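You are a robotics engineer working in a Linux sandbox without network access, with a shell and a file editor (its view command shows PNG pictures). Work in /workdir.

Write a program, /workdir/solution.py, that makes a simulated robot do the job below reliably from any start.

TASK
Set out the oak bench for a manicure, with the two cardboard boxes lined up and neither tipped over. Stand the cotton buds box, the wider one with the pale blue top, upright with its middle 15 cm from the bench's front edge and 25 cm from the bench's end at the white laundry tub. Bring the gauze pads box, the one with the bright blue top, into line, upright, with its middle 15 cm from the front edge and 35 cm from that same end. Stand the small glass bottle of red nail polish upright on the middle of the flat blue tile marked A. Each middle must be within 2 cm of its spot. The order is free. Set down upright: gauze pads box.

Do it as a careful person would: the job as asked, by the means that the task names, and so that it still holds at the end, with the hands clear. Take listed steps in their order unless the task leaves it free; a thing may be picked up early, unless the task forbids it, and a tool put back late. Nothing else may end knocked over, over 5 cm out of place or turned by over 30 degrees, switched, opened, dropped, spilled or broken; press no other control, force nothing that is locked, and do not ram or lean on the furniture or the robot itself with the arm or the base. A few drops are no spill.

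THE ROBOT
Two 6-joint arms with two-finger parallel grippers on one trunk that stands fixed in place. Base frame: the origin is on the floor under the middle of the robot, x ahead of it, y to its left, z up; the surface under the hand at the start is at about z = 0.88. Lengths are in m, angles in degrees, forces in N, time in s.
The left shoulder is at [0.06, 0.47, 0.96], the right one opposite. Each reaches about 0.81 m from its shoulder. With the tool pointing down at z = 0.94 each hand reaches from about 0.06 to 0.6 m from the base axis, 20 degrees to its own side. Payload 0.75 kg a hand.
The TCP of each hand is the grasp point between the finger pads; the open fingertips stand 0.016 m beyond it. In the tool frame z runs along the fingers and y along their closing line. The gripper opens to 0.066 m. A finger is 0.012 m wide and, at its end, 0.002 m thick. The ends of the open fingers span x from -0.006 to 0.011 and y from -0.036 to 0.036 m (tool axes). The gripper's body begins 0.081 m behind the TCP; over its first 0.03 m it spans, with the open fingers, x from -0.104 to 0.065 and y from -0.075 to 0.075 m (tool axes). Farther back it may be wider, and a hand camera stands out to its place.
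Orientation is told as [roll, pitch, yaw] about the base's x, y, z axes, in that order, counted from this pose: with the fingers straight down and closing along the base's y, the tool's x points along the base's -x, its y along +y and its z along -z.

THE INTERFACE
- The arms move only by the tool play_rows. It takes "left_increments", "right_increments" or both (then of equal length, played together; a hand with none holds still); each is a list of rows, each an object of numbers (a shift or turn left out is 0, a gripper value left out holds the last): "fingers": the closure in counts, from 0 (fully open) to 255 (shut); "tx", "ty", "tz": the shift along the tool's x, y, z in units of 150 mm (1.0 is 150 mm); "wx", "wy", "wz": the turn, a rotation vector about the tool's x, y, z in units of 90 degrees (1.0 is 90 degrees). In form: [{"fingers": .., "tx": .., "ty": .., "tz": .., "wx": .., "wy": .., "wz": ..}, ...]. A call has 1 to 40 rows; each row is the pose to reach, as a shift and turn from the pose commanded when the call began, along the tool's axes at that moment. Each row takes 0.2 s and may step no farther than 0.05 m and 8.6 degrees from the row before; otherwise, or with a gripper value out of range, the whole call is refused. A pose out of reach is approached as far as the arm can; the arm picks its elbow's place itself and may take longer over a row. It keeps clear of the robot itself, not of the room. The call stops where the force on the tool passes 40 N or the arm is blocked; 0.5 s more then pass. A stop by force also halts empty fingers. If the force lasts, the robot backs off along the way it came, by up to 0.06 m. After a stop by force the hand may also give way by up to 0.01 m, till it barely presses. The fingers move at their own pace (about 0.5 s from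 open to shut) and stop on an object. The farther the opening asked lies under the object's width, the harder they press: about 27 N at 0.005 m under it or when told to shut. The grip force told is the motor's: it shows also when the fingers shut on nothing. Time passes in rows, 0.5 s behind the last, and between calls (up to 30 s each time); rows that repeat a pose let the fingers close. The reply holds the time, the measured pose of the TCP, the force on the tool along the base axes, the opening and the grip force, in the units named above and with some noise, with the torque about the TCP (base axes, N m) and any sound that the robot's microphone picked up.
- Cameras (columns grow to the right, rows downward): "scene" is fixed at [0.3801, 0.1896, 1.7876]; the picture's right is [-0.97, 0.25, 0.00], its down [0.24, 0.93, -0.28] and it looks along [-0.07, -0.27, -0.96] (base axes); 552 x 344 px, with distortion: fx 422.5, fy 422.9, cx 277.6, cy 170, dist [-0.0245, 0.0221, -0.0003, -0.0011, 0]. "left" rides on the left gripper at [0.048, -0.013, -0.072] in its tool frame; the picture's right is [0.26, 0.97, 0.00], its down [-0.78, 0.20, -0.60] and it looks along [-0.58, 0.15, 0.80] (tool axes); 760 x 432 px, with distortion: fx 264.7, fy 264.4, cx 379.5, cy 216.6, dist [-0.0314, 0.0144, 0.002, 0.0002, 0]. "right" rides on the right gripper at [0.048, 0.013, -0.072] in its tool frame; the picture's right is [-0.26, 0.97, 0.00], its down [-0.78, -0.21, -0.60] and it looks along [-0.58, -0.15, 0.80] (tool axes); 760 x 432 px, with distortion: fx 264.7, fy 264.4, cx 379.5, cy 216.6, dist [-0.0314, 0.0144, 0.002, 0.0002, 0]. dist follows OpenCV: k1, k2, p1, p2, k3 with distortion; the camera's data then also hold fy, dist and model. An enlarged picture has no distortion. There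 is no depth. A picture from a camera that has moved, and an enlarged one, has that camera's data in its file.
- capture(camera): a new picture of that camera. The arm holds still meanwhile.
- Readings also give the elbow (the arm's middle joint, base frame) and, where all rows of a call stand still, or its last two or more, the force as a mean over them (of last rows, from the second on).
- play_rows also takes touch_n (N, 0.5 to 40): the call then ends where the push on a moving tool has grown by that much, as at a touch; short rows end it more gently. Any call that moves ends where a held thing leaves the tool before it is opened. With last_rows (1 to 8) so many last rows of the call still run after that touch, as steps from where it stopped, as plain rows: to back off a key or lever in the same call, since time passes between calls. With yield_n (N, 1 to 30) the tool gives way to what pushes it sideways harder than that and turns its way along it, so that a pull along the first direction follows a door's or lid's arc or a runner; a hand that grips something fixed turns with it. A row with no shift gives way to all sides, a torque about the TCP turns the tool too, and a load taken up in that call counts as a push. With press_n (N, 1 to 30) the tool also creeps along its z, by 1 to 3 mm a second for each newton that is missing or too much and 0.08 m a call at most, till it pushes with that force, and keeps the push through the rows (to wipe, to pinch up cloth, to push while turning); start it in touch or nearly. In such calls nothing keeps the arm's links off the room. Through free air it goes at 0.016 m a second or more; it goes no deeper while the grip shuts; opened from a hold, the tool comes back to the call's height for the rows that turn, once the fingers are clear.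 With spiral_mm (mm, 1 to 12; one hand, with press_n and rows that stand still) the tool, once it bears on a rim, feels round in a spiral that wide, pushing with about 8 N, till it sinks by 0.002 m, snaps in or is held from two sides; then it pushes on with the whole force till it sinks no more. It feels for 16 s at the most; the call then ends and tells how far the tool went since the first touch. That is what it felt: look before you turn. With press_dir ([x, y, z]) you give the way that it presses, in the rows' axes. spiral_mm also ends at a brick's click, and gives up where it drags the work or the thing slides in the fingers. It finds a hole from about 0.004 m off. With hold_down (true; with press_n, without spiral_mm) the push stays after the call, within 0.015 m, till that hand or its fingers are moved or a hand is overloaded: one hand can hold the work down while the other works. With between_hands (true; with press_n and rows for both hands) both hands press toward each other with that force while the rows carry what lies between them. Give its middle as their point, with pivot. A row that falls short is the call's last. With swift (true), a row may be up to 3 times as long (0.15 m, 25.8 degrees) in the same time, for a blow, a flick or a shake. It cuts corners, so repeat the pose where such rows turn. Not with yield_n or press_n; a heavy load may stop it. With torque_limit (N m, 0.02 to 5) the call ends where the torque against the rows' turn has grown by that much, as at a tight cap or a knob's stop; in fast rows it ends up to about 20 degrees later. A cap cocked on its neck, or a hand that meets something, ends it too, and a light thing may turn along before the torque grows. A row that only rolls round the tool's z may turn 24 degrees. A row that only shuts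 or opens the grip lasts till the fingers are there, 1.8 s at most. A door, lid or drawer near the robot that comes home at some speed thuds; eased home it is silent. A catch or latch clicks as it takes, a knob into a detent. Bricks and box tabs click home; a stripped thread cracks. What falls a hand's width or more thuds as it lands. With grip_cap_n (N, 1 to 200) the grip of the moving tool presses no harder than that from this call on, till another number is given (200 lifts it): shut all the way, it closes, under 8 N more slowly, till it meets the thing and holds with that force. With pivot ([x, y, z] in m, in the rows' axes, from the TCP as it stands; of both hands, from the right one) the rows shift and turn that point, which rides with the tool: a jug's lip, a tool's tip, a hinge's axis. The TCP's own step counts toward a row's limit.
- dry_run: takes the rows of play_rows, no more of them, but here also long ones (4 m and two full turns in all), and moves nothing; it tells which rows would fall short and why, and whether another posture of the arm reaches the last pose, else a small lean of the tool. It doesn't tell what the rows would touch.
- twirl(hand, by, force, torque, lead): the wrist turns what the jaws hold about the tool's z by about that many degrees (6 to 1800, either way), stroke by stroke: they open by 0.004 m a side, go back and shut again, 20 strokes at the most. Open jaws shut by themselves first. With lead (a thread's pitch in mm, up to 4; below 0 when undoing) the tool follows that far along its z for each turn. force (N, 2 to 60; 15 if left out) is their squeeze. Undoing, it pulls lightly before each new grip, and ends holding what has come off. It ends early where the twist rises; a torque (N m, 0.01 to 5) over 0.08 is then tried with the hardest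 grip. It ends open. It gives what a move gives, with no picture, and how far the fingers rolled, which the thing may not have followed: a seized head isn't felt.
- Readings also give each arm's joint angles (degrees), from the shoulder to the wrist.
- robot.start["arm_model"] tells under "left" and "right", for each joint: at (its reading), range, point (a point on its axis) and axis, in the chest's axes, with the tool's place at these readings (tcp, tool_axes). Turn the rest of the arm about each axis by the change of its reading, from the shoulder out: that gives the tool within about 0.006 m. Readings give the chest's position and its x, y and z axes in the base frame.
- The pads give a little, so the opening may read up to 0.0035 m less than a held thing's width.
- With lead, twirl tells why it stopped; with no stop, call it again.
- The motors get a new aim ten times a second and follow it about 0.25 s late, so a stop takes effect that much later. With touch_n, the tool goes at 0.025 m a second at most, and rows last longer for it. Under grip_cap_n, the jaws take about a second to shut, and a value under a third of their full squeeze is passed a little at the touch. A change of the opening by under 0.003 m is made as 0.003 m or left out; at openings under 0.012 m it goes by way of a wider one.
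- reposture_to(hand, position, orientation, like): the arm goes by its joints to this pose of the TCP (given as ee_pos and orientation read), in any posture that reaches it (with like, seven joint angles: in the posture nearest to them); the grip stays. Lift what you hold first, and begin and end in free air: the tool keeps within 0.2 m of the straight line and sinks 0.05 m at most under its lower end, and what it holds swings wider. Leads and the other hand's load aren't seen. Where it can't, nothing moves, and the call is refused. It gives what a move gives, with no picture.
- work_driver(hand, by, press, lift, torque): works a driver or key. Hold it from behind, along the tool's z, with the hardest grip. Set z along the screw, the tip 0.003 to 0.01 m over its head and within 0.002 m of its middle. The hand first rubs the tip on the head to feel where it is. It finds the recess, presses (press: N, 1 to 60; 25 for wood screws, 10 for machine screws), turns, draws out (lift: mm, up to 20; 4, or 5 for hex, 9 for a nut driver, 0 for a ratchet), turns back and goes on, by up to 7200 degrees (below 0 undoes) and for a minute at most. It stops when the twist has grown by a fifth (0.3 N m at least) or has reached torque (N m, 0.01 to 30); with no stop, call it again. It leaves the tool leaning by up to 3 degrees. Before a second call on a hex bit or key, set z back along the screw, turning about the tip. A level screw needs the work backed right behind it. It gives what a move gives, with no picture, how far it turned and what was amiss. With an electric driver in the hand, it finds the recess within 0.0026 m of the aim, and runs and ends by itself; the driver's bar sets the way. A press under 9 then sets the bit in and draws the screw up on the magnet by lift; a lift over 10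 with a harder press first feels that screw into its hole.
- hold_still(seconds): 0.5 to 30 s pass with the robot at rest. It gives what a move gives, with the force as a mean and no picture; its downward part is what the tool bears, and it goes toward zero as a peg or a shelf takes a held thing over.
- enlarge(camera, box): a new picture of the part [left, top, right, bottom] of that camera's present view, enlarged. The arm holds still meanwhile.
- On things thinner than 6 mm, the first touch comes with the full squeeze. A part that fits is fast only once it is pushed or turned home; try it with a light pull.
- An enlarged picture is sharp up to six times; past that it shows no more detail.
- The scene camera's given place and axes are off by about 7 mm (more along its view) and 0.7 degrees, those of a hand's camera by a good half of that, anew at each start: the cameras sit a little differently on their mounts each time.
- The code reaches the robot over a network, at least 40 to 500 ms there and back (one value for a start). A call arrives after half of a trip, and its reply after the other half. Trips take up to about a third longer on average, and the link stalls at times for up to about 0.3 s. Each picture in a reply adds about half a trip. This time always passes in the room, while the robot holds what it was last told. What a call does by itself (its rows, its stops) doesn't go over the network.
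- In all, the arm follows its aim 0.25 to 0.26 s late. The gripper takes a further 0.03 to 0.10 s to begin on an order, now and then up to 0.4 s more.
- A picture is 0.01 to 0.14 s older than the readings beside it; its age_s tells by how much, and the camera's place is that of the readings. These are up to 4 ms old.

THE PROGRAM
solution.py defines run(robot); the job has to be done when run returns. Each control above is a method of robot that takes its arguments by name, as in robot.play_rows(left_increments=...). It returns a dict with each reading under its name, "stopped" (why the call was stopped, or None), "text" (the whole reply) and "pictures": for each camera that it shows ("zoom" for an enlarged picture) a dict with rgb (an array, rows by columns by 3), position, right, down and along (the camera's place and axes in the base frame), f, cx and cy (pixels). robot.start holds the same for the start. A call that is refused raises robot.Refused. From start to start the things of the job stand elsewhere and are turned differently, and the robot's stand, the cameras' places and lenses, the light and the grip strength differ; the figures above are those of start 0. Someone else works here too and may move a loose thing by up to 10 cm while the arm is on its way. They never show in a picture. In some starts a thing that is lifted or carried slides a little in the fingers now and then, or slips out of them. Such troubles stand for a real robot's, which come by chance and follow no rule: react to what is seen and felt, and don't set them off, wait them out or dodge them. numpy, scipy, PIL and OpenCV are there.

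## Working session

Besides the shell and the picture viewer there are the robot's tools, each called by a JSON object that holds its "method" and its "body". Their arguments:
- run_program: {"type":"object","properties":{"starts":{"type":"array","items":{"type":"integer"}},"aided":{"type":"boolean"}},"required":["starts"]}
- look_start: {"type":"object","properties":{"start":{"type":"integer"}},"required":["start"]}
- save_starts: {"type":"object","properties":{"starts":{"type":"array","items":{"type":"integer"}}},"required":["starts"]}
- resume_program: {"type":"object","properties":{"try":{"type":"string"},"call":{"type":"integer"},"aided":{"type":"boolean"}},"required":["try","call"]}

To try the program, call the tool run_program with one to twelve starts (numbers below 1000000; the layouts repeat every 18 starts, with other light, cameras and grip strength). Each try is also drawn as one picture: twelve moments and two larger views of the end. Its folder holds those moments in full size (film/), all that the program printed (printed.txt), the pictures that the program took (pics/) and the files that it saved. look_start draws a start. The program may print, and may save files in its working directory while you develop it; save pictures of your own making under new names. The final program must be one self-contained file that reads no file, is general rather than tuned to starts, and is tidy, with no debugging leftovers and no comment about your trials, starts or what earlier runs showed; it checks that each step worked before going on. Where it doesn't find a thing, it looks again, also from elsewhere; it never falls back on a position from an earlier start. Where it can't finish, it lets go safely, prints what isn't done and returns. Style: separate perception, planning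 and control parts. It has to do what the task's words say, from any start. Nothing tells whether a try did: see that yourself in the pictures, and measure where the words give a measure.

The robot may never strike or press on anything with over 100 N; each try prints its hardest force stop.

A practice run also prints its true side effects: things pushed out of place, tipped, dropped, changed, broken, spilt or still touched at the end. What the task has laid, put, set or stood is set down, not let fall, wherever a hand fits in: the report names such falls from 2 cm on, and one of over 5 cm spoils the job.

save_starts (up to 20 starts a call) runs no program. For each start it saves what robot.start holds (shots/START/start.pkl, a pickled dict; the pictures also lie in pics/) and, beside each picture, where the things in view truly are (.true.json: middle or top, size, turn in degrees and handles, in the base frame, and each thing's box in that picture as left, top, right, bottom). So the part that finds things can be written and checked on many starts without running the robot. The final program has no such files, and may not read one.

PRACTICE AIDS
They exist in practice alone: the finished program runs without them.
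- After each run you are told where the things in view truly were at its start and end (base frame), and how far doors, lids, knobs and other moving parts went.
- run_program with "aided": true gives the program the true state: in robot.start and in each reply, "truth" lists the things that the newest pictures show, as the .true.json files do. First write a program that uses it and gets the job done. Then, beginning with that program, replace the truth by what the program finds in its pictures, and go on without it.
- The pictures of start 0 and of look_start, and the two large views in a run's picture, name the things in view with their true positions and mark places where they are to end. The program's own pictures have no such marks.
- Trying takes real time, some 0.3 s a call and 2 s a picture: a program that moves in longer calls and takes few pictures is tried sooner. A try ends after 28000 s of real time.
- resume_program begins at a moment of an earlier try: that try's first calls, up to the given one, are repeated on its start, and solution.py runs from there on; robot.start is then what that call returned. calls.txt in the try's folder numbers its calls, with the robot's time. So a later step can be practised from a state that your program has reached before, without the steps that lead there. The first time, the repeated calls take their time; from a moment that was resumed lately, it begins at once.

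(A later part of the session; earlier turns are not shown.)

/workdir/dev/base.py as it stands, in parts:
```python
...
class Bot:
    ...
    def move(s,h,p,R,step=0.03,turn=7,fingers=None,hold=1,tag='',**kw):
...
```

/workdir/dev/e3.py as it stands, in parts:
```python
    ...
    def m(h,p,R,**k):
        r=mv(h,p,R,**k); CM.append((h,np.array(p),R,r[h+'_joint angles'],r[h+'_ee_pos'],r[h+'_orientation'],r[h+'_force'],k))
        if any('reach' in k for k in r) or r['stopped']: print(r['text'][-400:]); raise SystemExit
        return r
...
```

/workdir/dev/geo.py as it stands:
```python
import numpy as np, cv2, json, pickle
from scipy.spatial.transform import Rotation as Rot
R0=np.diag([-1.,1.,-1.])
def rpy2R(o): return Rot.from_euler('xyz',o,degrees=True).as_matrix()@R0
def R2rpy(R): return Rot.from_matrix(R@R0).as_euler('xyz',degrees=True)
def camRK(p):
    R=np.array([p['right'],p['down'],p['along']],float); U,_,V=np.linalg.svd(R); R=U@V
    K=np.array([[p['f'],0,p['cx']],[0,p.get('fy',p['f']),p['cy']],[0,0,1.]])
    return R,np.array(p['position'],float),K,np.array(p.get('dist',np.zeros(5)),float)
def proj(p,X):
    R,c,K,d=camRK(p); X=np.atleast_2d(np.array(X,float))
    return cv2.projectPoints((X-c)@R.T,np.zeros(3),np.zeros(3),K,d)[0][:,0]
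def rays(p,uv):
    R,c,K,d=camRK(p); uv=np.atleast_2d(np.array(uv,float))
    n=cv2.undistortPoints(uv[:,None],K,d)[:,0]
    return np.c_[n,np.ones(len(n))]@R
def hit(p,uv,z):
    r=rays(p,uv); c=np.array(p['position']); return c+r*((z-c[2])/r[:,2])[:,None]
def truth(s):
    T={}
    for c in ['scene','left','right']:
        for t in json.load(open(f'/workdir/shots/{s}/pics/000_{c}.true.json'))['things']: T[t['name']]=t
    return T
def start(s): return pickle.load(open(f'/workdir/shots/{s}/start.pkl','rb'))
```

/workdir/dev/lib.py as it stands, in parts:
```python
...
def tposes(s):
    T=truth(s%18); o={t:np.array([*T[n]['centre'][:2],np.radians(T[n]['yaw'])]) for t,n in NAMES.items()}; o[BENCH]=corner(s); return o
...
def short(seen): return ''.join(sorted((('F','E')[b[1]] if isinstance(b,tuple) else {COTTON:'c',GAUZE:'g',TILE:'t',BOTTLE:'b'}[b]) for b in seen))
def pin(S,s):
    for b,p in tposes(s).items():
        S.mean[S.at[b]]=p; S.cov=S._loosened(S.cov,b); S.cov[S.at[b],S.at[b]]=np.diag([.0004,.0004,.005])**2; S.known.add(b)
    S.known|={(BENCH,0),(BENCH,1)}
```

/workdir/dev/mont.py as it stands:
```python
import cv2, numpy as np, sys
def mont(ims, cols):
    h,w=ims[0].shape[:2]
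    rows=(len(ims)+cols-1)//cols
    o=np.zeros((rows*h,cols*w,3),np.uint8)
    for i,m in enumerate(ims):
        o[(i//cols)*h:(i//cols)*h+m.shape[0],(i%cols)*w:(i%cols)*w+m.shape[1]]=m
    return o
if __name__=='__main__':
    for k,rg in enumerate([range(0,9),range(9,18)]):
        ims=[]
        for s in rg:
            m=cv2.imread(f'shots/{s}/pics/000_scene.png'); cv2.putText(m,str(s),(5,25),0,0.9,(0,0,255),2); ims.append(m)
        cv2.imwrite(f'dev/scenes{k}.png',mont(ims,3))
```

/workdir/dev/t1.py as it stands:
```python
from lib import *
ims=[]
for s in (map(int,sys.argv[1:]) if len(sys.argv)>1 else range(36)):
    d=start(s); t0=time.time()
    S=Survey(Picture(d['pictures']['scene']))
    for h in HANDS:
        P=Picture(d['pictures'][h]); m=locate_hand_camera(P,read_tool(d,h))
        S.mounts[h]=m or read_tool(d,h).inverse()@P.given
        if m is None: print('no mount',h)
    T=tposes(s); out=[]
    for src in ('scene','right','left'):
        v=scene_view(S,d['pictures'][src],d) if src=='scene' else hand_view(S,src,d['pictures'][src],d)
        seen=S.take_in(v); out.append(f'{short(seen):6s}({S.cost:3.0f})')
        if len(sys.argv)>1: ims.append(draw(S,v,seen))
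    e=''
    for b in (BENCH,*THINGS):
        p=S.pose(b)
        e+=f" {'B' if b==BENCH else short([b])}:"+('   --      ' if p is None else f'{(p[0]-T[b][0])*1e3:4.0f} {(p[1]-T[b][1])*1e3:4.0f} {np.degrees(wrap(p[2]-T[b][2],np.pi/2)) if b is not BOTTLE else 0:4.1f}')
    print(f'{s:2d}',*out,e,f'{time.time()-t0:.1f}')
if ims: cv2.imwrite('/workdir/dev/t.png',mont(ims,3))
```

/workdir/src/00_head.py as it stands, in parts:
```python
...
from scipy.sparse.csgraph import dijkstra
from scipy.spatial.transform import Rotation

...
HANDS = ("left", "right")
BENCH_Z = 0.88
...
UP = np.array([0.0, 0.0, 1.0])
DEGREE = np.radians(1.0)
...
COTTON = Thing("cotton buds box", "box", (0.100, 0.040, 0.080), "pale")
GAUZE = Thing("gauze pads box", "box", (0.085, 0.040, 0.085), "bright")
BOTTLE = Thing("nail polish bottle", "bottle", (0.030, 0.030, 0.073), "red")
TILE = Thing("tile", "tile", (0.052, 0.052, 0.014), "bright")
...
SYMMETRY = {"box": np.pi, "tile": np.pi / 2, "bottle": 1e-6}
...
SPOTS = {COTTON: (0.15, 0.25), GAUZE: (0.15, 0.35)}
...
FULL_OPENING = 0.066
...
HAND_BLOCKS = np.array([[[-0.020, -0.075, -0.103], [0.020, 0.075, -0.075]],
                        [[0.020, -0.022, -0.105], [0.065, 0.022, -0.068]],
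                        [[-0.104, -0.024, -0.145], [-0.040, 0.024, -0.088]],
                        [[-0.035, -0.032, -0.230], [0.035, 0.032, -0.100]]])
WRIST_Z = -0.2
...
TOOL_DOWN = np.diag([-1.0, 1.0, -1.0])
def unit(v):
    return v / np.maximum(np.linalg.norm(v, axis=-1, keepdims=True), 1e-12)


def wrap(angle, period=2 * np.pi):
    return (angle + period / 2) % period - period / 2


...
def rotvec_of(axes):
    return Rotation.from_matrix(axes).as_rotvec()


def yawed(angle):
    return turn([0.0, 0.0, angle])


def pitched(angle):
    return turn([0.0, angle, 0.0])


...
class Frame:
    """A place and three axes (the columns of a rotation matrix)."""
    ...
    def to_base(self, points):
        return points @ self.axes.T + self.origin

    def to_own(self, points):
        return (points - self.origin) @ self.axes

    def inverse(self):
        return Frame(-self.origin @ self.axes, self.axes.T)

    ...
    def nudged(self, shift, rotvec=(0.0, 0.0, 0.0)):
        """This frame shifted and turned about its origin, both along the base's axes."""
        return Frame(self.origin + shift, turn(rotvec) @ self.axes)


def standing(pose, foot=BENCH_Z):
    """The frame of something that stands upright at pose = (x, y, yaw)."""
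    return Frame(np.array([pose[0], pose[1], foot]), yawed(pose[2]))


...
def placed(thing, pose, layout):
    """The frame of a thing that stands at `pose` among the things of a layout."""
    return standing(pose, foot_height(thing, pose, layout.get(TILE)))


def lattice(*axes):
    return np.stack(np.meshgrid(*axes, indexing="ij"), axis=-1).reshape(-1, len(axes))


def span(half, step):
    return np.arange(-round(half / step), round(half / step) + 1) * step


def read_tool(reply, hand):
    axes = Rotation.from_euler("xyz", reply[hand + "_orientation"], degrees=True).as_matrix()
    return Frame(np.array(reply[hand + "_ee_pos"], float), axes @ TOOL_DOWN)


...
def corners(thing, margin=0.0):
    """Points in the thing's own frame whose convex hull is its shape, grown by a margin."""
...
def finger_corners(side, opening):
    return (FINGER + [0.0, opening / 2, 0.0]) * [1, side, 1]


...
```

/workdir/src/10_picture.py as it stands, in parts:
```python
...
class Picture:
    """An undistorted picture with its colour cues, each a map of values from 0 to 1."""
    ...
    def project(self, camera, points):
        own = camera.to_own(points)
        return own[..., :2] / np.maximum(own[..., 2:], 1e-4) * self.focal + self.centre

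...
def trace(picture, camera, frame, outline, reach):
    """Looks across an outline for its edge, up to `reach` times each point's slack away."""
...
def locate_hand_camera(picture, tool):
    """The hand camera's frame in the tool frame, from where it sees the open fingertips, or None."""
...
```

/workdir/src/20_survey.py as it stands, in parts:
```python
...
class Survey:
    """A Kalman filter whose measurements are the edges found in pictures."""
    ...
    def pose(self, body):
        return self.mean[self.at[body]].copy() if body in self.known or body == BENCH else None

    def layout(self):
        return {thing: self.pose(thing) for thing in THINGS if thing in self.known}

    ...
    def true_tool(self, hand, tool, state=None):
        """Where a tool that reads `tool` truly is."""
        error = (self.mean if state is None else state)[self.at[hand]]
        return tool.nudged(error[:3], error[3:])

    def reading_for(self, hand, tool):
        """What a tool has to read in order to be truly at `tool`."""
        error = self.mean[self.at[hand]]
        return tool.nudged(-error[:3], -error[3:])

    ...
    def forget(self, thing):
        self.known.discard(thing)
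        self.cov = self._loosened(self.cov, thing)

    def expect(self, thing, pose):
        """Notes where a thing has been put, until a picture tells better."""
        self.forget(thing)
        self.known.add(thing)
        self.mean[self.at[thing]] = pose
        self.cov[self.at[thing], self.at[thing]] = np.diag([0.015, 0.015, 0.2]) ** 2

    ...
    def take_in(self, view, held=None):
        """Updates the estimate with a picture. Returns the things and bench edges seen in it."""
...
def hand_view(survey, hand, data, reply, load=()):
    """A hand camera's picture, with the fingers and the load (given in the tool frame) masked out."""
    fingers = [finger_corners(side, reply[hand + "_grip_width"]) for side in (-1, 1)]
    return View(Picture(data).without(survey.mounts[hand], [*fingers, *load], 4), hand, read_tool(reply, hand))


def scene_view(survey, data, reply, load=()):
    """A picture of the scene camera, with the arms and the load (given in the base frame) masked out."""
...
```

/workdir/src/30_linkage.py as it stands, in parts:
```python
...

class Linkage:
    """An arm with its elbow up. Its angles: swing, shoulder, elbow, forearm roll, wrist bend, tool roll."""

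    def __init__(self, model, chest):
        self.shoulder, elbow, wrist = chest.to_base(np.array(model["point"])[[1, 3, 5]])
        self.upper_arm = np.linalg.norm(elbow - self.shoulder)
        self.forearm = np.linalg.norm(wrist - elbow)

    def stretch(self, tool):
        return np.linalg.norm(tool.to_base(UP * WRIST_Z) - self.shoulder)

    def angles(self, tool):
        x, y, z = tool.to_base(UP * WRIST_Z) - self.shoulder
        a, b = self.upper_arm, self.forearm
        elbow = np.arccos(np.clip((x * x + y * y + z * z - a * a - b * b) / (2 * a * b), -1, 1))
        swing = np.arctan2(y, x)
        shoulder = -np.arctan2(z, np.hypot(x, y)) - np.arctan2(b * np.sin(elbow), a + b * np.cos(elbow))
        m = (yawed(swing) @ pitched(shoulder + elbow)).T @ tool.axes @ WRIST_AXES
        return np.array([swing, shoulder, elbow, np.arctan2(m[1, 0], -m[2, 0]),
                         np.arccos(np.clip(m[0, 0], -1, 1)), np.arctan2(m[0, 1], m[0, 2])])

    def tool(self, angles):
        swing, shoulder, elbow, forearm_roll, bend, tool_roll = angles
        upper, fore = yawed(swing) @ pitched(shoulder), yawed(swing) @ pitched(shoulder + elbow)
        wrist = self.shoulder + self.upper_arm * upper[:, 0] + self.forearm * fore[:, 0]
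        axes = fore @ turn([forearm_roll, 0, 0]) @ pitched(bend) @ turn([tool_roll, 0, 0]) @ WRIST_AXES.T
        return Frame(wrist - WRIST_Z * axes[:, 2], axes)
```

```bash
cd /workdir; cat >> src/30_linkage.py <<'E'

    def strain(self, tool):
        """How awkward a pose is: about 0 where it is easy, infinite where it is out of the question."""
        stretch = self.stretch(tool)
        if not 0.2 < stretch < FULL_STRETCH:
            return np.inf
        forearm_roll, bend, tool_roll = self.angles(tool)[3:] / DEGREE
        if not 14 < bend < 118 or abs(forearm_roll) > 95 or abs(tool_roll) > 150:
            return np.inf
        return (excess(stretch - 0.53, 0.035) + excess(30 - bend, 15)
                + excess(abs(forearm_roll), 70) + excess(abs(tool_roll), 150))
E
python - <<'E'
s=open('/workdir/src/30_linkage.py').read()
s=s.replace('''

class Linkage''','''FULL_STRETCH = 0.58


def excess(amount, scale):
    """A cost that is zero up to zero and grows with the square beyond."""
    return (np.maximum(amount, 0.0) / scale) ** 2


class Linkage''')
open('/workdir/src/30_linkage.py','w').write(s)
E
cat > src/40_plan.py <<'E'


# ---------------------------------------------------------------------------------------------
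# Planning: goals, grips and ways across the bench
# ---------------------------------------------------------------------------------------------

CARRY_HEIGHT = 0.025
STAND_OFF = 0.09
LEAST_GAP = 0.003
RELAY_COST = 5.0
ORDER = (BOTTLE, COTTON, GAUZE)


@dataclass(frozen=True, eq=False)
class Move:
    """One pick and place. The grip is the tool's frame in the thing's own frame."""
    thing: Thing
    hand: str
    grip: Frame
    start: np.ndarray
    end: np.ndarray
    cost: float
    to_goal: bool = True


def filled(low, high, spacing):
    return lattice(*[np.linspace(a, b, int(np.ceil((b - a) / spacing)) + 1) for a, b in zip(low, high)])


def hand_points(opening):
    """Points all over the hand, in the tool frame."""
    fingers = [finger_corners(side, opening) for side in (-1, 1)]
    points = [np.unique((finger[:, None] + finger).reshape(-1, 3) / 2, axis=0) for finger in fingers]
    return np.vstack(points + [filled(*block, 0.025) for block in HAND_BLOCKS])


def thing_points(thing):
    """Points all round a thing's sides, in its own frame."""
    half = np.array(thing.size) * [0.5, 0.5, 0.0]
    points = filled(-half, half + UP * thing.size[2], 0.022)
    return points[np.isclose(np.abs(points[:, :2]), half[:2]).any(axis=1)]


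def gap_to(points, thing, frame):
    """The least distance of points (along the last axis but one) from the block that holds a thing."""
    half = np.array(thing.size) / 2
    beyond = np.abs(frame.to_own(points) - UP * half[2]) - half
    return (np.linalg.norm(np.maximum(beyond, 0), axis=-1) + np.minimum(beyond.max(axis=-1), 0)).min(axis=-1)


def backed_off(tool, distance):
    """A tool drawn back along its fingers, and a little upward."""
    return tool.nudged(distance * (0.15 * UP - tool.axes[:, 2]))


def grips_for(thing):
    """(cost, grip) pairs: the fingers close across the thing's y and lean along its x."""
    if thing.shape == "bottle":
        leans, offsets, height = np.arange(15, 61, 5), [0.0], 0.059
    else:
        leans, offsets, height = np.arange(0, 51, 7), span(0.033, 0.011), thing.size[2] - 0.022
    return [(excess(lean, 45) + excess(abs(offset), 0.014),
             Frame(np.array([offset, 0.0, height]), pitched(-lean * DEGREE) @ TOOL_DOWN))
            for lean in leans for offset in offsets]


def goal_of(thing, layout, bench):
    """Where a thing belongs: the bottle on the tile, a box lengthwise along the front edge."""
    if thing is BOTTLE:
        return layout[TILE].copy()
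    return np.array([*standing(bench).to_base(np.array([*SPOTS[thing], 0.0]))[:2], bench[2] + np.pi / 2])


def is_set_out(thing, layout, bench, tolerance):
    if thing not in layout or thing is BOTTLE and TILE not in layout:
        return False
    error = layout[thing] - goal_of(thing, layout, bench)
    return np.linalg.norm(error[:2]) < tolerance and abs(wrap(error[2], SYMMETRY[thing.shape])) < 10 * DEGREE


class Planner:
    """Plans for one layout of the things."""

    OPEN_HAND = hand_points(FULL_OPENING)

    def __init__(self, linkages, layout, bench, clutter):
        self.linkages, self.layout, self.bench = linkages, layout, bench
        self.frames = {thing: placed(thing, pose, layout) for thing, pose in layout.items()}
        self.free_room = cv2.distanceTransform((~clutter).astype(np.uint8), cv2.DIST_L2, 3) * CELL

    def _gap(self, points, ignored):
        gaps = [gap_to(points, thing, frame) for thing, frame in self.frames.items() if thing not in ignored]
        return np.min(gaps + [np.ones(points.shape[:-2])], axis=0)

    def _room_for(self, thing, pose):
        """How much room a thing would have at a pose."""
        ignored = (thing, TILE) if thing is BOTTLE else (thing,)
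        return self._gap(placed(thing, pose, self.layout).to_base(thing_points(thing)), ignored)

    def destination(self, thing):
        """The goal; for a box, shifted a little away from its neighbour's so that the two never rub."""
        goal = goal_of(thing, self.layout, self.bench)
        if thing is BOTTLE:
            return goal
        away = unit(goal - goal_of(GAUZE if thing is COTTON else COTTON, self.layout, self.bench))
        choices = [goal + shift * away for shift in (0.003, 0.005, 0.007, 0.009)]
        return next((pose for pose in choices if self._room_for(thing, pose) > 0.012), choices[-1])

    def stance_cost(self, thing, hand, grip, pose):
        """The cost of reaching in to hold a thing that stands at a pose."""
        frame = placed(thing, pose, self.layout)
        tool = frame @ grip
        strain = self.linkages[hand].strain(tool)
        if np.isfinite(strain):
            strain = max(strain, self.linkages[hand].strain(backed_off(tool, STAND_OFF)))
        if np.isinf(strain):
            return np.inf
        points = np.vstack([backed_off(tool, back).to_base(self.OPEN_HAND) for back in (0.0, 0.03, 0.06)])
        points = points[points[:, 2] < BENCH_Z + 0.11]
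        gap = min(self._gap(points, (thing,)), gap_to(points, thing, frame), points[:, 2].min() - BENCH_Z - 0.012)
        return strain + excess(0.012 - gap, 0.004) if gap > LEAST_GAP else np.inf

    def _yaws(self, thing, hand, pose):
        """The yaws that describe a thing at a pose equally well, and so the sides to come from."""
        if thing.shape == "box":
            return [wrap(pose[2]), wrap(pose[2] + np.pi)]
        x, y = pose[:2] - self.linkages[hand].shoulder[:2]
        return np.arctan2(y, x) + span(45 * DEGREE, 15 * DEGREE)

    def _stances(self, thing, pose, grips):
        """For each hand and grip that works at a pose: its (cost, pose) from the best side."""
        stances = {}
        for hand, (_, grip) in itertools.product(HANDS, grips):
            poses = [np.array([*pose[:2], yaw]) for yaw in self._yaws(thing, hand, pose)]
            costs = [self.stance_cost(thing, hand, grip, choice) for choice in poses]
            if np.isfinite(min(costs)):
                stances[hand, grip] = (min(costs), poses[np.argmin(costs)])
        return stances

    @staticmethod
    def _cheapest(thing, grips, picks, places):
        moves = [Move(thing, hand, grip, picks[hand, grip][1], places[hand, grip][1],
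                      cost + picks[hand, grip][0] + places[hand, grip][0])
                 for hand, (cost, grip) in itertools.product(HANDS, grips)
                 if (hand, grip) in picks and (hand, grip) in places]
        return min(moves, key=lambda move: move.cost, default=None)

    def _spare_spots(self, thing):
        """Poses on bare bench, clear of the other things, about where both hands reach."""
        here = self.layout[thing]
        places = lattice(self.bench[0] + np.arange(0.10, 0.30, 0.045), span(0.12, 0.04))
        cells = np.round((places - GRID[0, 0]) / CELL).astype(int)
        poses = [np.array([*place, self.bench[2] + np.pi / 2]) for place, cell in zip(places, cells)
                 if self.free_room[tuple(cell)] > thing.size[0] / 2 and np.linalg.norm(place - here[:2]) > 0.03]
        return [pose for pose in poses
                if self._gap(standing(pose).to_base(thing_points(thing)), (thing,)) > 0.025]

    def next_move(self, undone):
        """The move to make next: to a goal if that is easy, else by way of a spare spot. None if stuck."""
        options, moves = {}, []
        for thing in (thing for thing in ORDER if thing in undone):
            grips, goal = grips_for(thing), self.destination(thing)
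            picks, places = self._stances(thing, self.layout[thing], grips), {}
            if self._room_for(thing, goal) > LEAST_GAP:
                places = self._stances(thing, goal, grips)
            options[thing] = (grips, picks, places)
            direct = self._cheapest(thing, grips, picks, places)
            if direct and direct.cost < RELAY_COST:
                return direct
            moves += [direct] if direct else []
            moves += self._relays(thing, grips, picks, places) if places else []
            if moves and min(move.cost for move in moves) < 2 * RELAY_COST:
                break
        if not moves:
            moves = [move for thing, (grips, picks, _) in options.items() for move in self._relays(thing, grips, picks)]
        return min(moves, key=lambda move: move.cost, default=None)

    def _relays(self, thing, grips, picks, places=None):
        """Moves to spare spots, each with the cost of going on from there to `places`, if given."""
        moves = []
        for spot in self._spare_spots(thing):
            stances = self._stances(thing, spot, grips)
            legs = [self._cheapest(thing, grips, picks, stances)]
            legs += [self._cheapest(thing, grips, stances, places)] if places else []
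            if all(legs):
                length = sum(np.linalg.norm(leg.end[:2] - leg.start[:2]) for leg in legs)
                moves.append(replace(legs[0], cost=sum(leg.cost for leg in legs) + 3 * length + 2, to_goal=False))
        return moves

    def carry_way(self, move, start):
        """The frames that the held thing passes, just over the bench and round all that stands on it."""
        thing, end = move.thing, move.end
        level = max(BENCH_Z + CARRY_HEIGHT, *(placed(thing, pose, self.layout).origin[2] + 0.016 for pose in (start, end)))

        def yaw_at(places):
            gone, left = (np.linalg.norm(places - pose[:2], axis=-1) for pose in (start, end))
            return start[2] + wrap(end[2] - start[2]) * gone / np.maximum(gone + left, 1e-9)

        def carried(points, places):
            spun = (points[:, 0] + 1j * points[:, 1]) * np.exp(1j * yaw_at(places))[:, None]
            flat = np.stack([spun.real, spun.imag], axis=-1) + places[:, None]
            return np.dstack([flat, np.broadcast_to(level + points[:, 2], spun.shape)])

        low, high = np.minimum(start, end)[:2] - 0.14, np.maximum(start, end)[:2] + 0.14
        within = ((GRID > low) & (GRID < high)).all(axis=2)
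        places = GRID[within]
        points = np.vstack([thing_points(thing), move.grip.to_base(hand_points(thing.size[1]))])
        gaps = self._gap(carried(points[points[:, 2] < 0.09], places), (thing, TILE) if thing is BOTTLE else (thing,))
        wrists = carried(move.grip.to_base(UP * WRIST_Z)[None], places)[:, 0]
        stretch = np.linalg.norm(wrists - self.linkages[move.hand].shoulder, axis=1)
        tolls = (1 + excess(0.035 - gaps, 0.01) + excess(0.008 - gaps, 0.0005) + excess(stretch - 0.56, 0.005)
                 + excess(0.04 - self.free_room[within], 0.02) + excess(self.bench[0] + 0.09 - places[:, 0], 0.01))
        way = cheapest_way(places, tolls, start[:2], end[:2])
        return [standing([*place, yaw], level) for place, yaw in zip(way, yaw_at(way))]


def cheapest_way(places, tolls, start, end):
    """A smooth line from start to end over grid places, each of which has a toll for each metre."""
    tree = KDTree(places)
    a, b = tree.query_pairs(2.3 * CELL, output_type="ndarray").T
    weights = np.linalg.norm(places[a] - places[b], axis=1) * (tolls[a] + tolls[b])
    first, last = tree.query([start, end])[1]
    graph = sparse.coo_matrix((weights, (a, b)), shape=(len(places),) * 2)
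    _, toward_end = dijkstra(graph, directed=False, indices=last, return_predecessors=True)
    way = [start]
    while first != last and (first := toward_end[first]) != last:
        way.append(places[first])
    way = np.array(way + [end])
    for _ in range(2):
        way[1:-1] = (way[:-2] + 2 * way[1:-1] + way[2:]) / 4
    return way
E
sed -i 's/^from scipy.spatial.transform import Rotation/from scipy.spatial import KDTree\nfrom scipy.spatial.transform import Rotation/' src/00_head.py
cat > dev/t3.py <<'E'
from lib import *
def links(d):
    chest=Frame(np.array(d['chest position']),np.array(d['chest axes']).T)
    return {h:Linkage(d['arm_model'][h],chest) for h in HANDS}
def lean(g): return np.degrees(np.arccos(-g.axes[2,2]))
if __name__=='__main__':
  for s in (map(int,sys.argv[1:]) if len(sys.argv)>1 else range(18)):
    d=start(s); L=links(d); T=tposes(s); bench=T.pop(BENCH); t0=time.time()
    S=Survey(Picture(d['pictures']['scene'])); pin(S,s); S.take_in(scene_view(S,d['pictures']['scene'],d))
    out=[]
    for k in range(8):
        undone=[t for t in ORDER if not is_set_out(t,T,bench,.012)]
        if not undone: break
        P=Planner(L,dict(T),bench,S.clutter); m=P.next_move(undone)
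        if m is None: out.append('STUCK'); break
        way=P.carry_way(m,m.start)
        pts=np.vstack([thing_points(m.thing),m.grip.to_base(hand_points(m.thing.size[1]))])
        gap=min(P._gap(f.to_base(pts),(m.thing,)) for f in way); st=max(L[m.hand].strain(f@m.grip) for f in way)
        out.append(f"{short([m.thing])}{m.hand[0].upper()} l{lean(m.grip):.0f} o{m.grip.origin[0]*1e3:.0f} c{m.cost:.1f} g{gap*1e3:.0f} s{st:.1f}"+('' if m.to_goal else f' via({m.end[0]:.2f},{m.end[1]:.2f})'))
        T[m.thing]=m.end
    print(s,' | '.join(out),f'{time.time()-t0:.1f}s')
E
cd dev; python t3.py
```

```text
0 bR l40 o0 c1.3 g16 s0.4 | cR l35 o0 c1.6 g43 s0.6 | gL l42 o0 c2.5 g13 s0.9 0.8s
1 bR l30 o0 c0.5 g16 s0.1 | cR l35 o0 c2.2 g12 s1.2 | gL l42 o0 c2.4 g13 s0.9 0.9s
2 bR l25 o0 c0.4 g16 s0.1 | cR l28 o0 c1.2 g18 s0.5 | gR l28 o0 c1.3 g13 s0.7 0.8s
3 bR l25 o0 c0.4 g16 s0.2 | cR l21 o0 c1.1 g34 s0.3 | gL l49 o0 c4.4 g13 s2.3 0.8s
4 bR l50 o0 c2.8 g16 s0.9 | cR l35 o0 c1.9 g46 s0.9 | gL l42 o0 c2.5 g13 s0.9 0.8s
5 bR l35 o0 c0.6 g16 s0.0 | cR l28 o0 c1.4 g64 s0.6 | gL l42 o0 c2.5 g13 s0.9 0.8s
6 bR l25 o0 c0.3 g16 s0.0 | cR l28 o-33 c7.6 g12 s1.3 | gL l42 o0 c2.4 g13 s0.9 1.2s
7 bR l35 o0 c0.6 g16 s0.1 | cR l42 o0 c2.8 g40 s1.2 | gL l28 o0 c1.5 g13 s0.8 0.8s
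8 bL l45 o0 c1.7 g16 s1.1 | cL l35 o0 c5.0 g18 sinf | gL l21 o0 c1.0 g13 s0.4 0.7s
9 bR l35 o0 c0.6 g16 s0.0 | cR l21 o0 c1.0 g32 s0.3 | gR l28 o-11 c3.5 g13 sinf 0.7s
10 bR l40 o0 c1.2 g16 s0.3 | cR l35 o0 c2.3 g43 s1.3 | gL l42 o0 c2.5 g13 s0.9 0.8s
11 bR l30 o0 c6.6 g95 s0.2 via(0.50,-0.08) | bL l55 o0 c3.4 g16 s1.3 | cL l21 o0 c4.3 g30 s0.2 via(0.36,0.00) | cR l21 o0 c0.7 g151 s0.3 | gL l35 o0 c2.3 g13 s1.4 2.4s
12 bR l40 o0 c1.0 g16 s0.2 | cR l42 o0 c2.7 g27 s1.1 | gL l28 o0 c1.4 g13 s0.8 0.7s
13 bR l40 o0 c1.4 g16 s0.5 | cR l35 o0 c1.8 g53 s0.6 | gL l42 o0 c2.5 g13 s0.9 0.8s
14 bR l40 o0 c1.0 g16 s0.2 | cR l35 o0 c1.7 g17 s0.6 | gL l42 o0 c2.4 g13 s0.9 0.7s
15 bR l35 o0 c0.6 g16 s0.1 | cR l35 o0 c2.2 g44 s1.2 | gL l42 o0 c2.5 g13 s0.9 0.8s
16 bL l50 o0 c1.6 g16 s0.2 | cL l35 o11 c4.5 g22 s2.1 | gL l21 o0 c1.0 g13 s0.4 0.8s
17 bR l20 o0 c0.2 g16 s0.0 | cR l28 o0 c1.4 g35 s0.6 | gL l49 o0 c4.4 g13 s2.3 0.8s
```

```bash
cd /workdir; python - <<'E'
s=open('/workdir/src/40_plan.py').read()
s=s.replace('''        strain = self.linkages[hand].strain(tool)
        if np.isfinite(strain):
            strain = max(strain, self.linkages[hand].strain(backed_off(tool, STAND_OFF)))
''','''        strain = max(self.linkages[hand].strain(station)
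                     for station in (tool, tool.nudged(UP * CARRY_HEIGHT), backed_off(tool, STAND_OFF)))
''')
open('/workdir/src/40_plan.py','w').write(s)
E
cat > src/50_arm.py <<'E'


# ---------------------------------------------------------------------------------------------
# Control: the arms
# ---------------------------------------------------------------------------------------------

TRAVEL_Z = 1.045
SHUT, OPEN = 255, 0
GRIP_FORCE = 10.0


class Setback(Exception):
    """A step did not go as planned."""


class Rig:
    """The robot, and its latest readings."""

    def __init__(self, robot):
        self.robot, self.reply = robot, robot.start

    def act(self, control, **arguments):
        try:
            self.reply = getattr(self.robot, control)(**arguments)
        except self.robot.Refused as refusal:
            raise Setback(f"a move was refused ({refusal})") from refusal
        return self.reply

    def picture(self, camera, box=None):
        if box is None:
            return self.robot.capture(camera=camera)["pictures"][camera]
        return self.robot.enlarge(camera=camera, box=box)["pictures"]["zoom"]


def apart(a, b):
    """The distance and the angle between two frames."""
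    return np.linalg.norm(a.origin - b.origin), np.linalg.norm(rotvec_of(b.axes @ a.axes.T))


def between(a, b, share):
    return a.nudged(share * (b.origin - a.origin), share * rotvec_of(b.axes @ a.axes.T))


def paced(stations, stride):
    """Frames along a line of stations, at most `stride` apart, and closer at its start and end."""
    spans = [max(np.array(apart(a, b)) / [stride, 6 * DEGREE]) + 1e-9 for a, b in zip(stations, stations[1:])]
    marks = np.concatenate([[0.0], np.cumsum(spans)])
    steps = np.array([0.35, 0.7] + [1.0] * max(0, int(np.ceil(marks[-1] - 1.9))) + [0.6, 0.25])
    frames = []
    for mark in np.cumsum(steps) / steps.sum() * marks[-1]:
        k = min(np.searchsorted(marks, mark), len(spans)) - 1
        frames.append(between(stations[k], stations[k + 1], (mark - marks[k]) / spans[k]))
    return frames


class Arm:
    """Brings a hand to given readings.

    Each soft joint comes to rest off its command by a lag that depends on the way it last
    turned. The commands make up for these lags, which are measured anew after each free move.
    """

    def __init__(self, rig, hand):
        start = rig.robot.start
        chest = Frame(np.array(start["chest position"]), np.array(start["chest axes"]).T)
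        self.rig, self.hand = rig, hand
        self.linkage = Linkage(start["arm_model"][hand], chest)
        self.rising_lags = np.radians([-0.1, 0.2, -0.1, -0.15, -0.3, -0.15])
        self.falling_lags = np.radians([0.15, 1.9, 0.85, 0.1, 0.35, 0.25])
        self.rising = np.ones(6, bool)
        self.command = None

    @property
    def tool(self):
        return read_tool(self.rig.reply, self.hand)

    @property
    def opening(self):
        return self.rig.reply[self.hand + "_grip_width"]

    def _lag_scales(self, tool):
        """The shoulder's lag in lifting grows with the arm's overhang."""
        overhang = np.linalg.norm((tool.to_base(UP * WRIST_Z) - self.linkage.shoulder)[:2])
        return np.where(self.rising, 1.0, [1.0, overhang / 0.4, 1.0, 1.0, 1.0, 1.0])

    def _anchor(self):
        """Makes the commanded pose known, by commanding the pose that the hand is in."""
        reply, here = self.rig.reply, self.tool
        self.rig.act("reposture_to", hand=self.hand, position=reply[self.hand + "_ee_pos"],
                     orientation=reply[self.hand + "_orientation"], like=reply[self.hand + "_joint angles"])
        self.command = here

    def _commands_for(self, tools):
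        """The commands that lead through `tools`, and how far each joint then has last run."""
        reached, command = self.linkage.angles(self.tool), self.linkage.angles(self.command)
        commands, runs = [self.command], np.zeros(6)
        for tool in tools:
            change = self.linkage.angles(tool) - reached
            goes_on = (change > 0) == self.rising
            turning = np.abs(change) > np.where(goes_on, 0.04, 0.12) * DEGREE
            runs = np.where(turning, runs * goes_on + np.abs(change), runs)
            self.rising = np.where(turning, change > 0, self.rising)
            reached = reached + change * turning
            lags = np.where(self.rising, self.rising_lags, self.falling_lags) * self._lag_scales(tool)
            command = np.where(turning, reached - lags, command)
            last, target = commands[-1], self.linkage.tool(command)
            count = int(max(np.array(apart(last, target)) / [0.048, 8.3 * DEGREE])) + 1
            commands += [between(last, target, (k + 1) / count) for k in range(count)]
        return commands[1:], runs

    def _play(self, commands, fingers=None, **options):
        rows = []
        for command in commands:
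            step = self.command.inverse() @ command
            values = np.concatenate([step.origin / 0.15, rotvec_of(step.axes) / (np.pi / 2)])
            rows.append(dict(zip(("tx", "ty", "tz", "wx", "wy", "wz"), values.tolist())))
            if fingers is not None:
                rows[-1]["fingers"] = fingers
        reply = self.rig.act("play_rows", **{self.hand + "_increments": rows}, **options)
        self.command = commands[-1]
        if reply["stopped"] or any("out of reach" in name for name in reply):
            self.command = None
            raise Setback(f"the {self.hand} arm stopped short ({reply['stopped'] or 'out of reach'})")

    def follow(self, tools, free=True):
        """Passes through readings, one a row. The move is free unless it ends against something."""
        if self.command is None:
            self._anchor()
        commands, runs = self._commands_for(tools)
        commands.append(commands[-1])
        for first in range(0, len(commands), 40):
            self._play(commands[first:first + 40])
        if free:
            lags = (self.linkage.angles(self.tool) - self.linkage.angles(self.command)) / self._lag_scales(self.tool)
            weights = 0.7 * (runs > 0.5 * DEGREE)
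            for known, side in ((self.rising_lags, self.rising), (self.falling_lags, ~self.rising)):
                known += weights * side * np.clip(lags - known, -DEGREE, DEGREE)

    def go(self, *stations, stride=0.03, free=True):
        self.follow(paced([self.tool, *stations], stride), free)

    def settle(self, tool, tolerance):
        """Corrects what is left between the reading and a pose close by."""
        for _ in range(3):
            distance, angle = apart(self.tool, tool)
            if distance < tolerance and angle < 1.2 * DEGREE:
                return
            self.follow([tool])

    def travel(self, tool):
        """Goes to a pose by a way well over the things on the bench."""
        self.go(*[station.nudged(UP * max(0.0, TRAVEL_Z - station.origin[2])) for station in (self.tool, tool)], tool)

    def set_fingers(self, closure):
        if self.command is None:
            self._anchor()
        self._play([self.command] * 2, closure, grip_cap_n=GRIP_FORCE)
E
cat > src/60_job.py <<'E'


# ---------------------------------------------------------------------------------------------
# Control: looking, and the steps of the job
# ---------------------------------------------------------------------------------------------

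PARKED = {"left": Frame(np.array([0.30, 0.50, 1.12]), TOOL_DOWN),
          "right": Frame(np.array([0.28, -0.42, 1.12]), TOOL_DOWN)}
LOOKOUTS = [(hand, Frame(np.array(place), yawed(heading * DEGREE) @ TOOL_DOWN)) for hand, place, heading in (
    ("right", (0.33, -0.25, 1.12), -70), ("right", (0.30, -0.15, 1.12), 0), ("right", (0.36, -0.20, 1.12), 60),
    ("left", (0.30, 0.15, 1.12), 0), ("left", (0.36, 0.32, 1.12), -70))]
ALL_PARTS = {*THINGS, (BENCH, 0), (BENCH, 1)}
CLOSE_ENOUGH = 0.013
MOST_MOVES = 16


@dataclass(frozen=True, eq=False)
class Load:
    """A thing in a hand. The grip is the tool's frame in the thing's own frame."""
    thing: Thing
    hand: str
    grip: Frame


class Job:
    """Sets out the things one at a time, looking before and after each step."""

    def __init__(self, robot):
        self.rig = Rig(robot)
        self.arms = {hand: Arm(self.rig, hand) for hand in HANDS}
        self.scene = Picture(robot.start["pictures"]["scene"])
        self.survey = Survey(self.scene)
        self.load = None

    # Looking

    def _mount(self, hand, data):
        picture, tool = Picture(data), self.arms[hand].tool
        return locate_hand_camera(picture, tool) or tool.inverse() @ picture.given

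    def _take_in(self, camera, data):
        load, hulls = self.load, []
        if load:
            hull = load.grip.to_own(corners(load.thing, 0.005))
            if camera == "scene":
                hulls = [self.survey.true_tool(load.hand, self.arms[load.hand].tool).to_base(hull)]
            elif camera == load.hand:
                hulls = [hull]
        if camera == "scene":
            view = scene_view(self.survey, data, self.rig.reply, hulls)
        else:
            view = hand_view(self.survey, camera, data, self.rig.reply, hulls)
        return self.survey.take_in(view, load and load.thing)

    def look(self, camera):
        return self._take_in(camera, self.rig.picture(camera))

    def look_closely(self, places):
        """Looks at an enlarged part of the scene camera's view that holds the given places."""
        scene = self.scene
        points = (np.array(places)[:, None, :2] + lattice(*[[-0.09, 0.09]] * 2)).reshape(-1, 2)
        pixels = scene.project(scene.given, np.column_stack([points, np.full(len(points), BENCH_Z + 0.04)]))
        box = np.clip([pixels.min(axis=0), pixels.max(axis=0)], 0, [scene.width, scene.height]).astype(int)
        if (box[1] - box[0]).min() < 20:
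            return set()
        return self._take_in("scene", self.rig.picture("scene", box.ravel().tolist()))

    def park(self):
        for hand, arm in self.arms.items():
            if apart(arm.tool, PARKED[hand])[0] > 0.03:
                arm.travel(PARKED[hand])

    def survey_bench(self):
        """With the hands clear, finds all things anew. Whatever does not show is forgotten."""
        self.park()
        seen = self.look("scene") | self.survey.known.difference(THINGS)
        if not seen >= set(THINGS):
            seen |= self.look_closely([*self.survey.layout().values(), (0.35, -0.2), (0.58, 0.25)])
        for thing in set(THINGS) - seen:
            self.survey.forget(thing)
        for hand, tool in LOOKOUTS:
            if seen >= ALL_PARTS:
                break
            self.arms[hand].travel(tool)
            seen |= self.look(hand)
            self.arms[hand].travel(PARKED[hand])

    def planner(self):
        linkages = {hand: arm.linkage for hand, arm in self.arms.items()}
        return Planner(linkages, self.survey.layout(), self.survey.pose(BENCH), self.survey.clutter)

    # Moving one thing

    def _refreshed(self, move):
        """The move with its start brought up to date, provided that the thing has stayed there."""
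        pose, thing = self.survey.pose(move.thing), move.thing
        twist = wrap(pose[2] - move.start[2], SYMMETRY[thing.shape])
        if np.linalg.norm(pose[:2] - move.start[:2]) > 0.02 or abs(twist) > 12 * DEGREE:
            raise Setback(f"the {thing.name} is no longer where it was")
        return replace(move, start=np.array([*pose[:2], move.start[2] + twist]))

    def _grip_reading(self, move, back):
        tool = placed(move.thing, move.start, self.survey.layout()) @ move.grip
        return self.survey.reading_for(move.hand, backed_off(tool, back))

    def pick(self, move):
        """Closes in on a thing by sight and grips it. Returns the move with its true start."""
        arm, thing = self.arms[move.hand], move.thing
        arm.travel(self._grip_reading(move, STAND_OFF))
        for back in (0.055, 0.0):
            if thing not in self.look(move.hand):
                raise Setback(f"the {thing.name} does not show in front of the hand")
            move = self._refreshed(move)
            arm.go(self._grip_reading(move, back), stride=0.015)
        if thing in self.look(move.hand):
            move = self._refreshed(move)
        arm.settle(self._grip_reading(move, 0.0), 0.0015)
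        arm.set_fingers(SHUT)
        grip = placed(thing, move.start, self.survey.layout()).inverse() @ self.survey.true_tool(move.hand, arm.tool)
        self.load = Load(thing, move.hand, replace(grip, origin=grip.origin * [1, 0, 1]))
        self.survey.forget(thing)
        self.check_hold()
        return move

    def check_hold(self):
        load = self.load
        width = 2 * BOTTLE_CAP[0][0] if load.thing is BOTTLE else load.thing.size[1]
        if abs(self.arms[load.hand].opening - width + 0.001) > 0.005:
            raise Setback(f"the {load.thing.name} is not between the fingers")

    def _holding(self, frame):
        """The reading at which the load stands at `frame`."""
        return self.survey.reading_for(self.load.hand, frame @ self.load.grip)

    def carry(self, move):
        """Lifts the load a little and takes it over its destination."""
        arm = self.arms[move.hand]
        way = self.planner().carry_way(move, move.start)
        arm.go(self._holding(way[0]), stride=0.01)
        self.check_hold()
        arm.go(*map(self._holding, way[1:]), stride=0.015)
        self.check_hold()
        self.look(move.hand)
        if move.to_goal:
            end = self.planner().destination(move.thing)
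            move = replace(move, end=np.array([*end[:2], move.end[2] + wrap(end[2] - move.end[2], SYMMETRY[move.thing.shape])]))
        arm.settle(self._holding(standing(move.end, way[-1].origin[2])), 0.002)
        return move

    def set_down(self, move):
        """Lowers the load until the bench bears it, lets go and draws back."""
        arm = self.arms[move.hand]
        frame = placed(move.thing, move.end, self.survey.layout())
        arm.go(self._holding(frame.nudged(UP * 0.007)), stride=0.008)
        arm.settle(self._holding(frame.nudged(UP * 0.007)), 0.002)
        arm.go(self._holding(frame.nudged(-UP * 0.003)), stride=0.004, free=False)
        self.check_hold()
        self.survey.expect(move.thing, move.end)
        self.let_go(arm)

    def let_go(self, arm):
        arm.set_fingers(OPEN)
        self.load = None
        arm.go(backed_off(arm.tool, STAND_OFF), stride=0.015)

    # The whole job

    def undone(self, tolerance):
        layout, bench = self.survey.layout(), self.survey.pose(BENCH)
        return [thing for thing in ORDER if not is_set_out(thing, layout, bench, tolerance)]

    def do(self):
        pictures = self.rig.robot.start["pictures"]
        for hand in HANDS:
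            self.survey.mounts[hand] = self._mount(hand, pictures[hand])
        for camera in ("scene", *HANDS):
            self._take_in(camera, pictures[camera])
        self.survey_bench()
        for _ in range(MOST_MOVES):
            undone = self.undone(CLOSE_ENOUGH)
            move = self.planner().next_move(undone) if undone else None
            if move is None:
                break
            try:
                self.set_down(self.carry(self.pick(move)))
            except Setback as setback:
                print(f"Trying again: {setback}.")
                self.let_go(self.arms[move.hand])
            self.survey_bench()
        for thing in self.undone(TOLERANCE):
            print(f"Not done: the {thing.name} is not on its spot.")


def run(robot):
    Job(robot).do()
E
cat > dev/wrap.py <<'E'


# ---- dev logging ----
import pickle as _pk, time as _tm, traceback as _tb
_LOG=[]; _TXT=[]
def _say(*a): _TXT.append(' '.join(str(x) for x in a))
_SH={COTTON:'c',GAUZE:'g',TILE:'t',BOTTLE:'b',(BENCH,0):'F',(BENCH,1):'E'}
class _Spy:
    def __init__(s,r): s._r=r; s.start=r.start; s.Refused=r.Refused; _LOG.append(('start',{},r.start)); s.n=0
    def __getattr__(s,n):
        def f(**k):
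            s.n+=1
            r=getattr(s._r,n)(**k); _LOG.append((n,k,r))
            if n in('play_rows','reposture_to','hold_still'):
                h=k.get('hand') or ('left' if 'left_increments' in k else 'right')
                _say(f"  #{s.n} {n[:4]} {h[0]} n{len(k.get(h+'_increments',[]))} t{r['t']} p{r[h+'_ee_pos']} o{r[h+'_orientation']} F{r[h+'_force']} w{r[h+'_grip_width']} g{r[h+'_grasp_force']}",r['stopped'] or '',{a:b for a,b in r.items() if not a.startswith(('left_','right_','chest')) and a not in('t','text','stopped','pictures','truth')} or '')
            return r
        return f
def _wrap(cls,name,post=None,pre=None):
    old=getattr(cls,name)
    def new(self,*a,**k):
        if pre: pre(self,*a,**k)
        r=old(self,*a,**k)
        if post: post(self,r,*a,**k)
        return r
    setattr(cls,name,new)
def _mm(v): return np.round(np.array(v)*1e3,1).tolist()
def _fol(self,r,tools,*a,**k): _say('     err',_mm(self.tool.origin-tools[-1].origin),np.round(rotvec_of(self.tool.axes@tools[-1].axes.T)/DEGREE,1).tolist())
_wrap(Arm,'follow',_fol)
def _tk(self,r,view,*a,**k):
    _LOG.append(('state',{},dict(mean=self.mean.copy(),cov=self.cov.copy(),known=[_SH[x] for x in self.known],seen=[_SH[x] for x in r],source=view.source,mounts={h:(m.origin,m.axes) for h,m in self.mounts.items()},clear=view.picture.clear>.5,clutter=self.clutter.copy())))
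    e=self.mean[self.at[view.source]]
    _say(f"  look{sum(x[0]=='state' for x in _LOG)-1} {view.source} {''.join(sorted(_SH[x] for x in r))} cost{self.cost:.0f} e{_mm(e[:3])}{np.round(e[3:]/DEGREE,1).tolist()}",*[f"{_SH.get(b,'B')}({p[0]:.3f},{p[1]:.3f},{p[2]/DEGREE:.0f})" for b,p in [(BENCH,self.pose(BENCH)),*self.layout().items()]])
_wrap(Survey,'take_in',_tk)
_wrap(Planner,'next_move',lambda s,m,*a,**k:_say('PLAN',m and f"{m.thing.name} {m.hand} lean{np.degrees(np.arccos(-m.grip.axes[2,2])):.0f} grip{_mm(m.grip.origin)} {np.round(m.start,3)}->{np.round(m.end,3)} cost{m.cost:.1f} {m.to_goal}"))
for _n in ('pick','carry','set_down','let_go','survey_bench'): _wrap(Job,_n,pre=(lambda n:lambda *a,**k:_say(n.upper()))(_n))
_print=print
def print(*a): _say('PRINT',*a); _print(*a)
_run=run
def run(robot):
    t=_tm.process_time()
    try: _run(_Spy(robot))
    except Exception: _say(_tb.format_exc()); _print(_tb.format_exc()[-600:])
    finally:
        _say('cpu',_tm.process_time()-t)
        open('trace.txt','w').write('\n'.join(_TXT)+'\n'); _pk.dump(_LOG,open('log.pkl','wb'))
E
cat > dev/build.sh <<'E'
#!/bin/bash
cd /workdir
if [ "$1" = final ]; then cat src/*.py > solution.py; else cat src/*.py dev/wrap.py > solution.py; fi
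python -c "import runpy; runpy.run_path('solution.py')"
E
chmod +x dev/build.sh; dev/build.sh
```

```text
(no output)
```

{"method": "run_program", "body": {"starts": [0], "aided": true}}

```text
start 0: the program ran to its end; ended at 56 s after 27 calls; force stops 0; side effects: none; picture: runs/007_start0/film.png
truly, at the start (base frame, m): cotton buds box middle [0.393, 0.038, 0.92], turned -90.0 degrees; oak bench top [0.55, 0.45, 0.88], turned -90.0 degrees; gauze pads box middle [0.358, 0.174, 0.922], turned -90.0 degrees; nail polish bottle middle [0.491, -0.15, 0.915], turned -90.0 degrees; bath letter tile middle [0.581, -0.069, 0.887], turned 3.0 degrees; lid middle [0.491, -0.15, 0.937], turned -90.0 degrees; baby bib middle [0.572, 0.123, 0.881], its own corners [[0.48, 0.028, 0.881], [0.647, 0.017, 0.881], [0.66, 0.213, 0.881], [0.493, 0.224, 0.881]], 100% lying open; washing sponge middle [0.565, 0.28, 0.897]; ultraviolet sanitiser start button middle [0.704, 0.148, 1.073], slid to -0.0 (shut 0.0, open 0.002); ultraviolet sanitiser door middle [0.699, 0.208, 0.97], turned to 0.0 degrees (shut 0.0, open 110.0); tablet tin lid middle [0.575, 0.38, 0.919], turned to -0.0 degrees (shut 0.0, open 125.0); tablet tin middle [0.575, 0.38, 0.897], turned -94.0 degrees; kettle switch middle [0.683, -0.327, 0.918], turned to 0.0 degrees (shut 0.0, open 14.0); label printer print button middle [0.732, -0.093, 0.936], slid to -0.0 (shut 0.0, open 0.002); label printer power button middle [0.732, -0.027, 0.936], slid to -0.0 (shut 0.0, open 0.002)
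truly, at the end (base frame, m): cotton buds box middle [0.393, 0.038, 0.92], turned -90.0 degrees; oak bench top [0.55, 0.45, 0.88], turned -90.0 degrees; gauze pads box middle [0.358, 0.174, 0.922], turned -90.0 degrees; nail polish bottle middle [0.582, -0.065, 0.929], turned -89.0 degrees; bath letter tile middle [0.581, -0.069, 0.887], turned 3.0 degrees; teething ring middle [0.565, 0.495, 0.887], turned -90.0 degrees; tablet tin lid middle [0.575, 0.38, 0.919], turned to -0.0 degrees (shut 0.0, open 125.0); baby bottle middle [0.577, 0.67, 0.938], turned -30.0 degrees; tablet tin middle [0.575, 0.38, 0.897], turned -94.0 degrees; baby dummy middle [0.595, 0.59, 0.898], turned -60.0 degrees; baby bottle middle [0.565, 0.75, 0.938], turned -50.0 degrees; washing sponge middle [0.565, 0.28, 0.897]
truly, parts that move: ultraviolet sanitiser start button slides from 0 (shut) to 2 (open) mm: -0 at the start, -0 to -0 on the way, -0 at the end; ultraviolet sanitiser door turns from 0 (shut) to 110 (open) degrees: 0 at the start, 0 to 0 on the way, 0 at the end; tablet tin lid turns from 0 (shut) to 125 (open) degrees: -0 at the start, -0 to -0 on the way, -0 at the end; kettle switch turns from 0 (shut) to 14 (open) degrees: 0 at the start, 0 to 0 on the way, 0 at the end; label printer print button slides from 0 (shut) to 2 (open) mm: -0 at the start, -0 to -0 on the way, -0 at the end; label printer power button slides from 0 (shut) to 2 (open) mm: -0 at the start, -0 to -0 on the way, -0 at the end; kettle lid turns from 0 (shut) to 82 (open) degrees: -0 at the start, -0 to -0 on the way, -0 at the end; label tape cover turns from 0 (shut) to 105 (open) degrees: -0 at the start, -0 to -0 on the way, -0 at the end

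    r=old(self,*a,**k)
  File "solution.py", line 1305, in survey_bench
    seen |= self.look_closely([*self.survey.layout().values(), (0.35, -0.2), (0.58, 0.25)])
            ~~~~~~~~~~~~~~~~~^^^^^^^^^^^^^^^^^^^^^^^^^^^^^^^^^^^^^^^^^^^^^^^^^^^^^^^^^^^^^^
  File "solution.py", line 1288, in look_closely
    points = (np.array(places)[:, None, :2] + lattice(*[[-0.09, 0.09]] * 2)).reshape(-1, 2)
              ~~~~~~~~^^^^^^^^
ValueError: setting an array element with a sequence. The requested array has an inhomogeneous shape after 1 dimensions. The detected shape was (6,) + inhomogeneous part.
```

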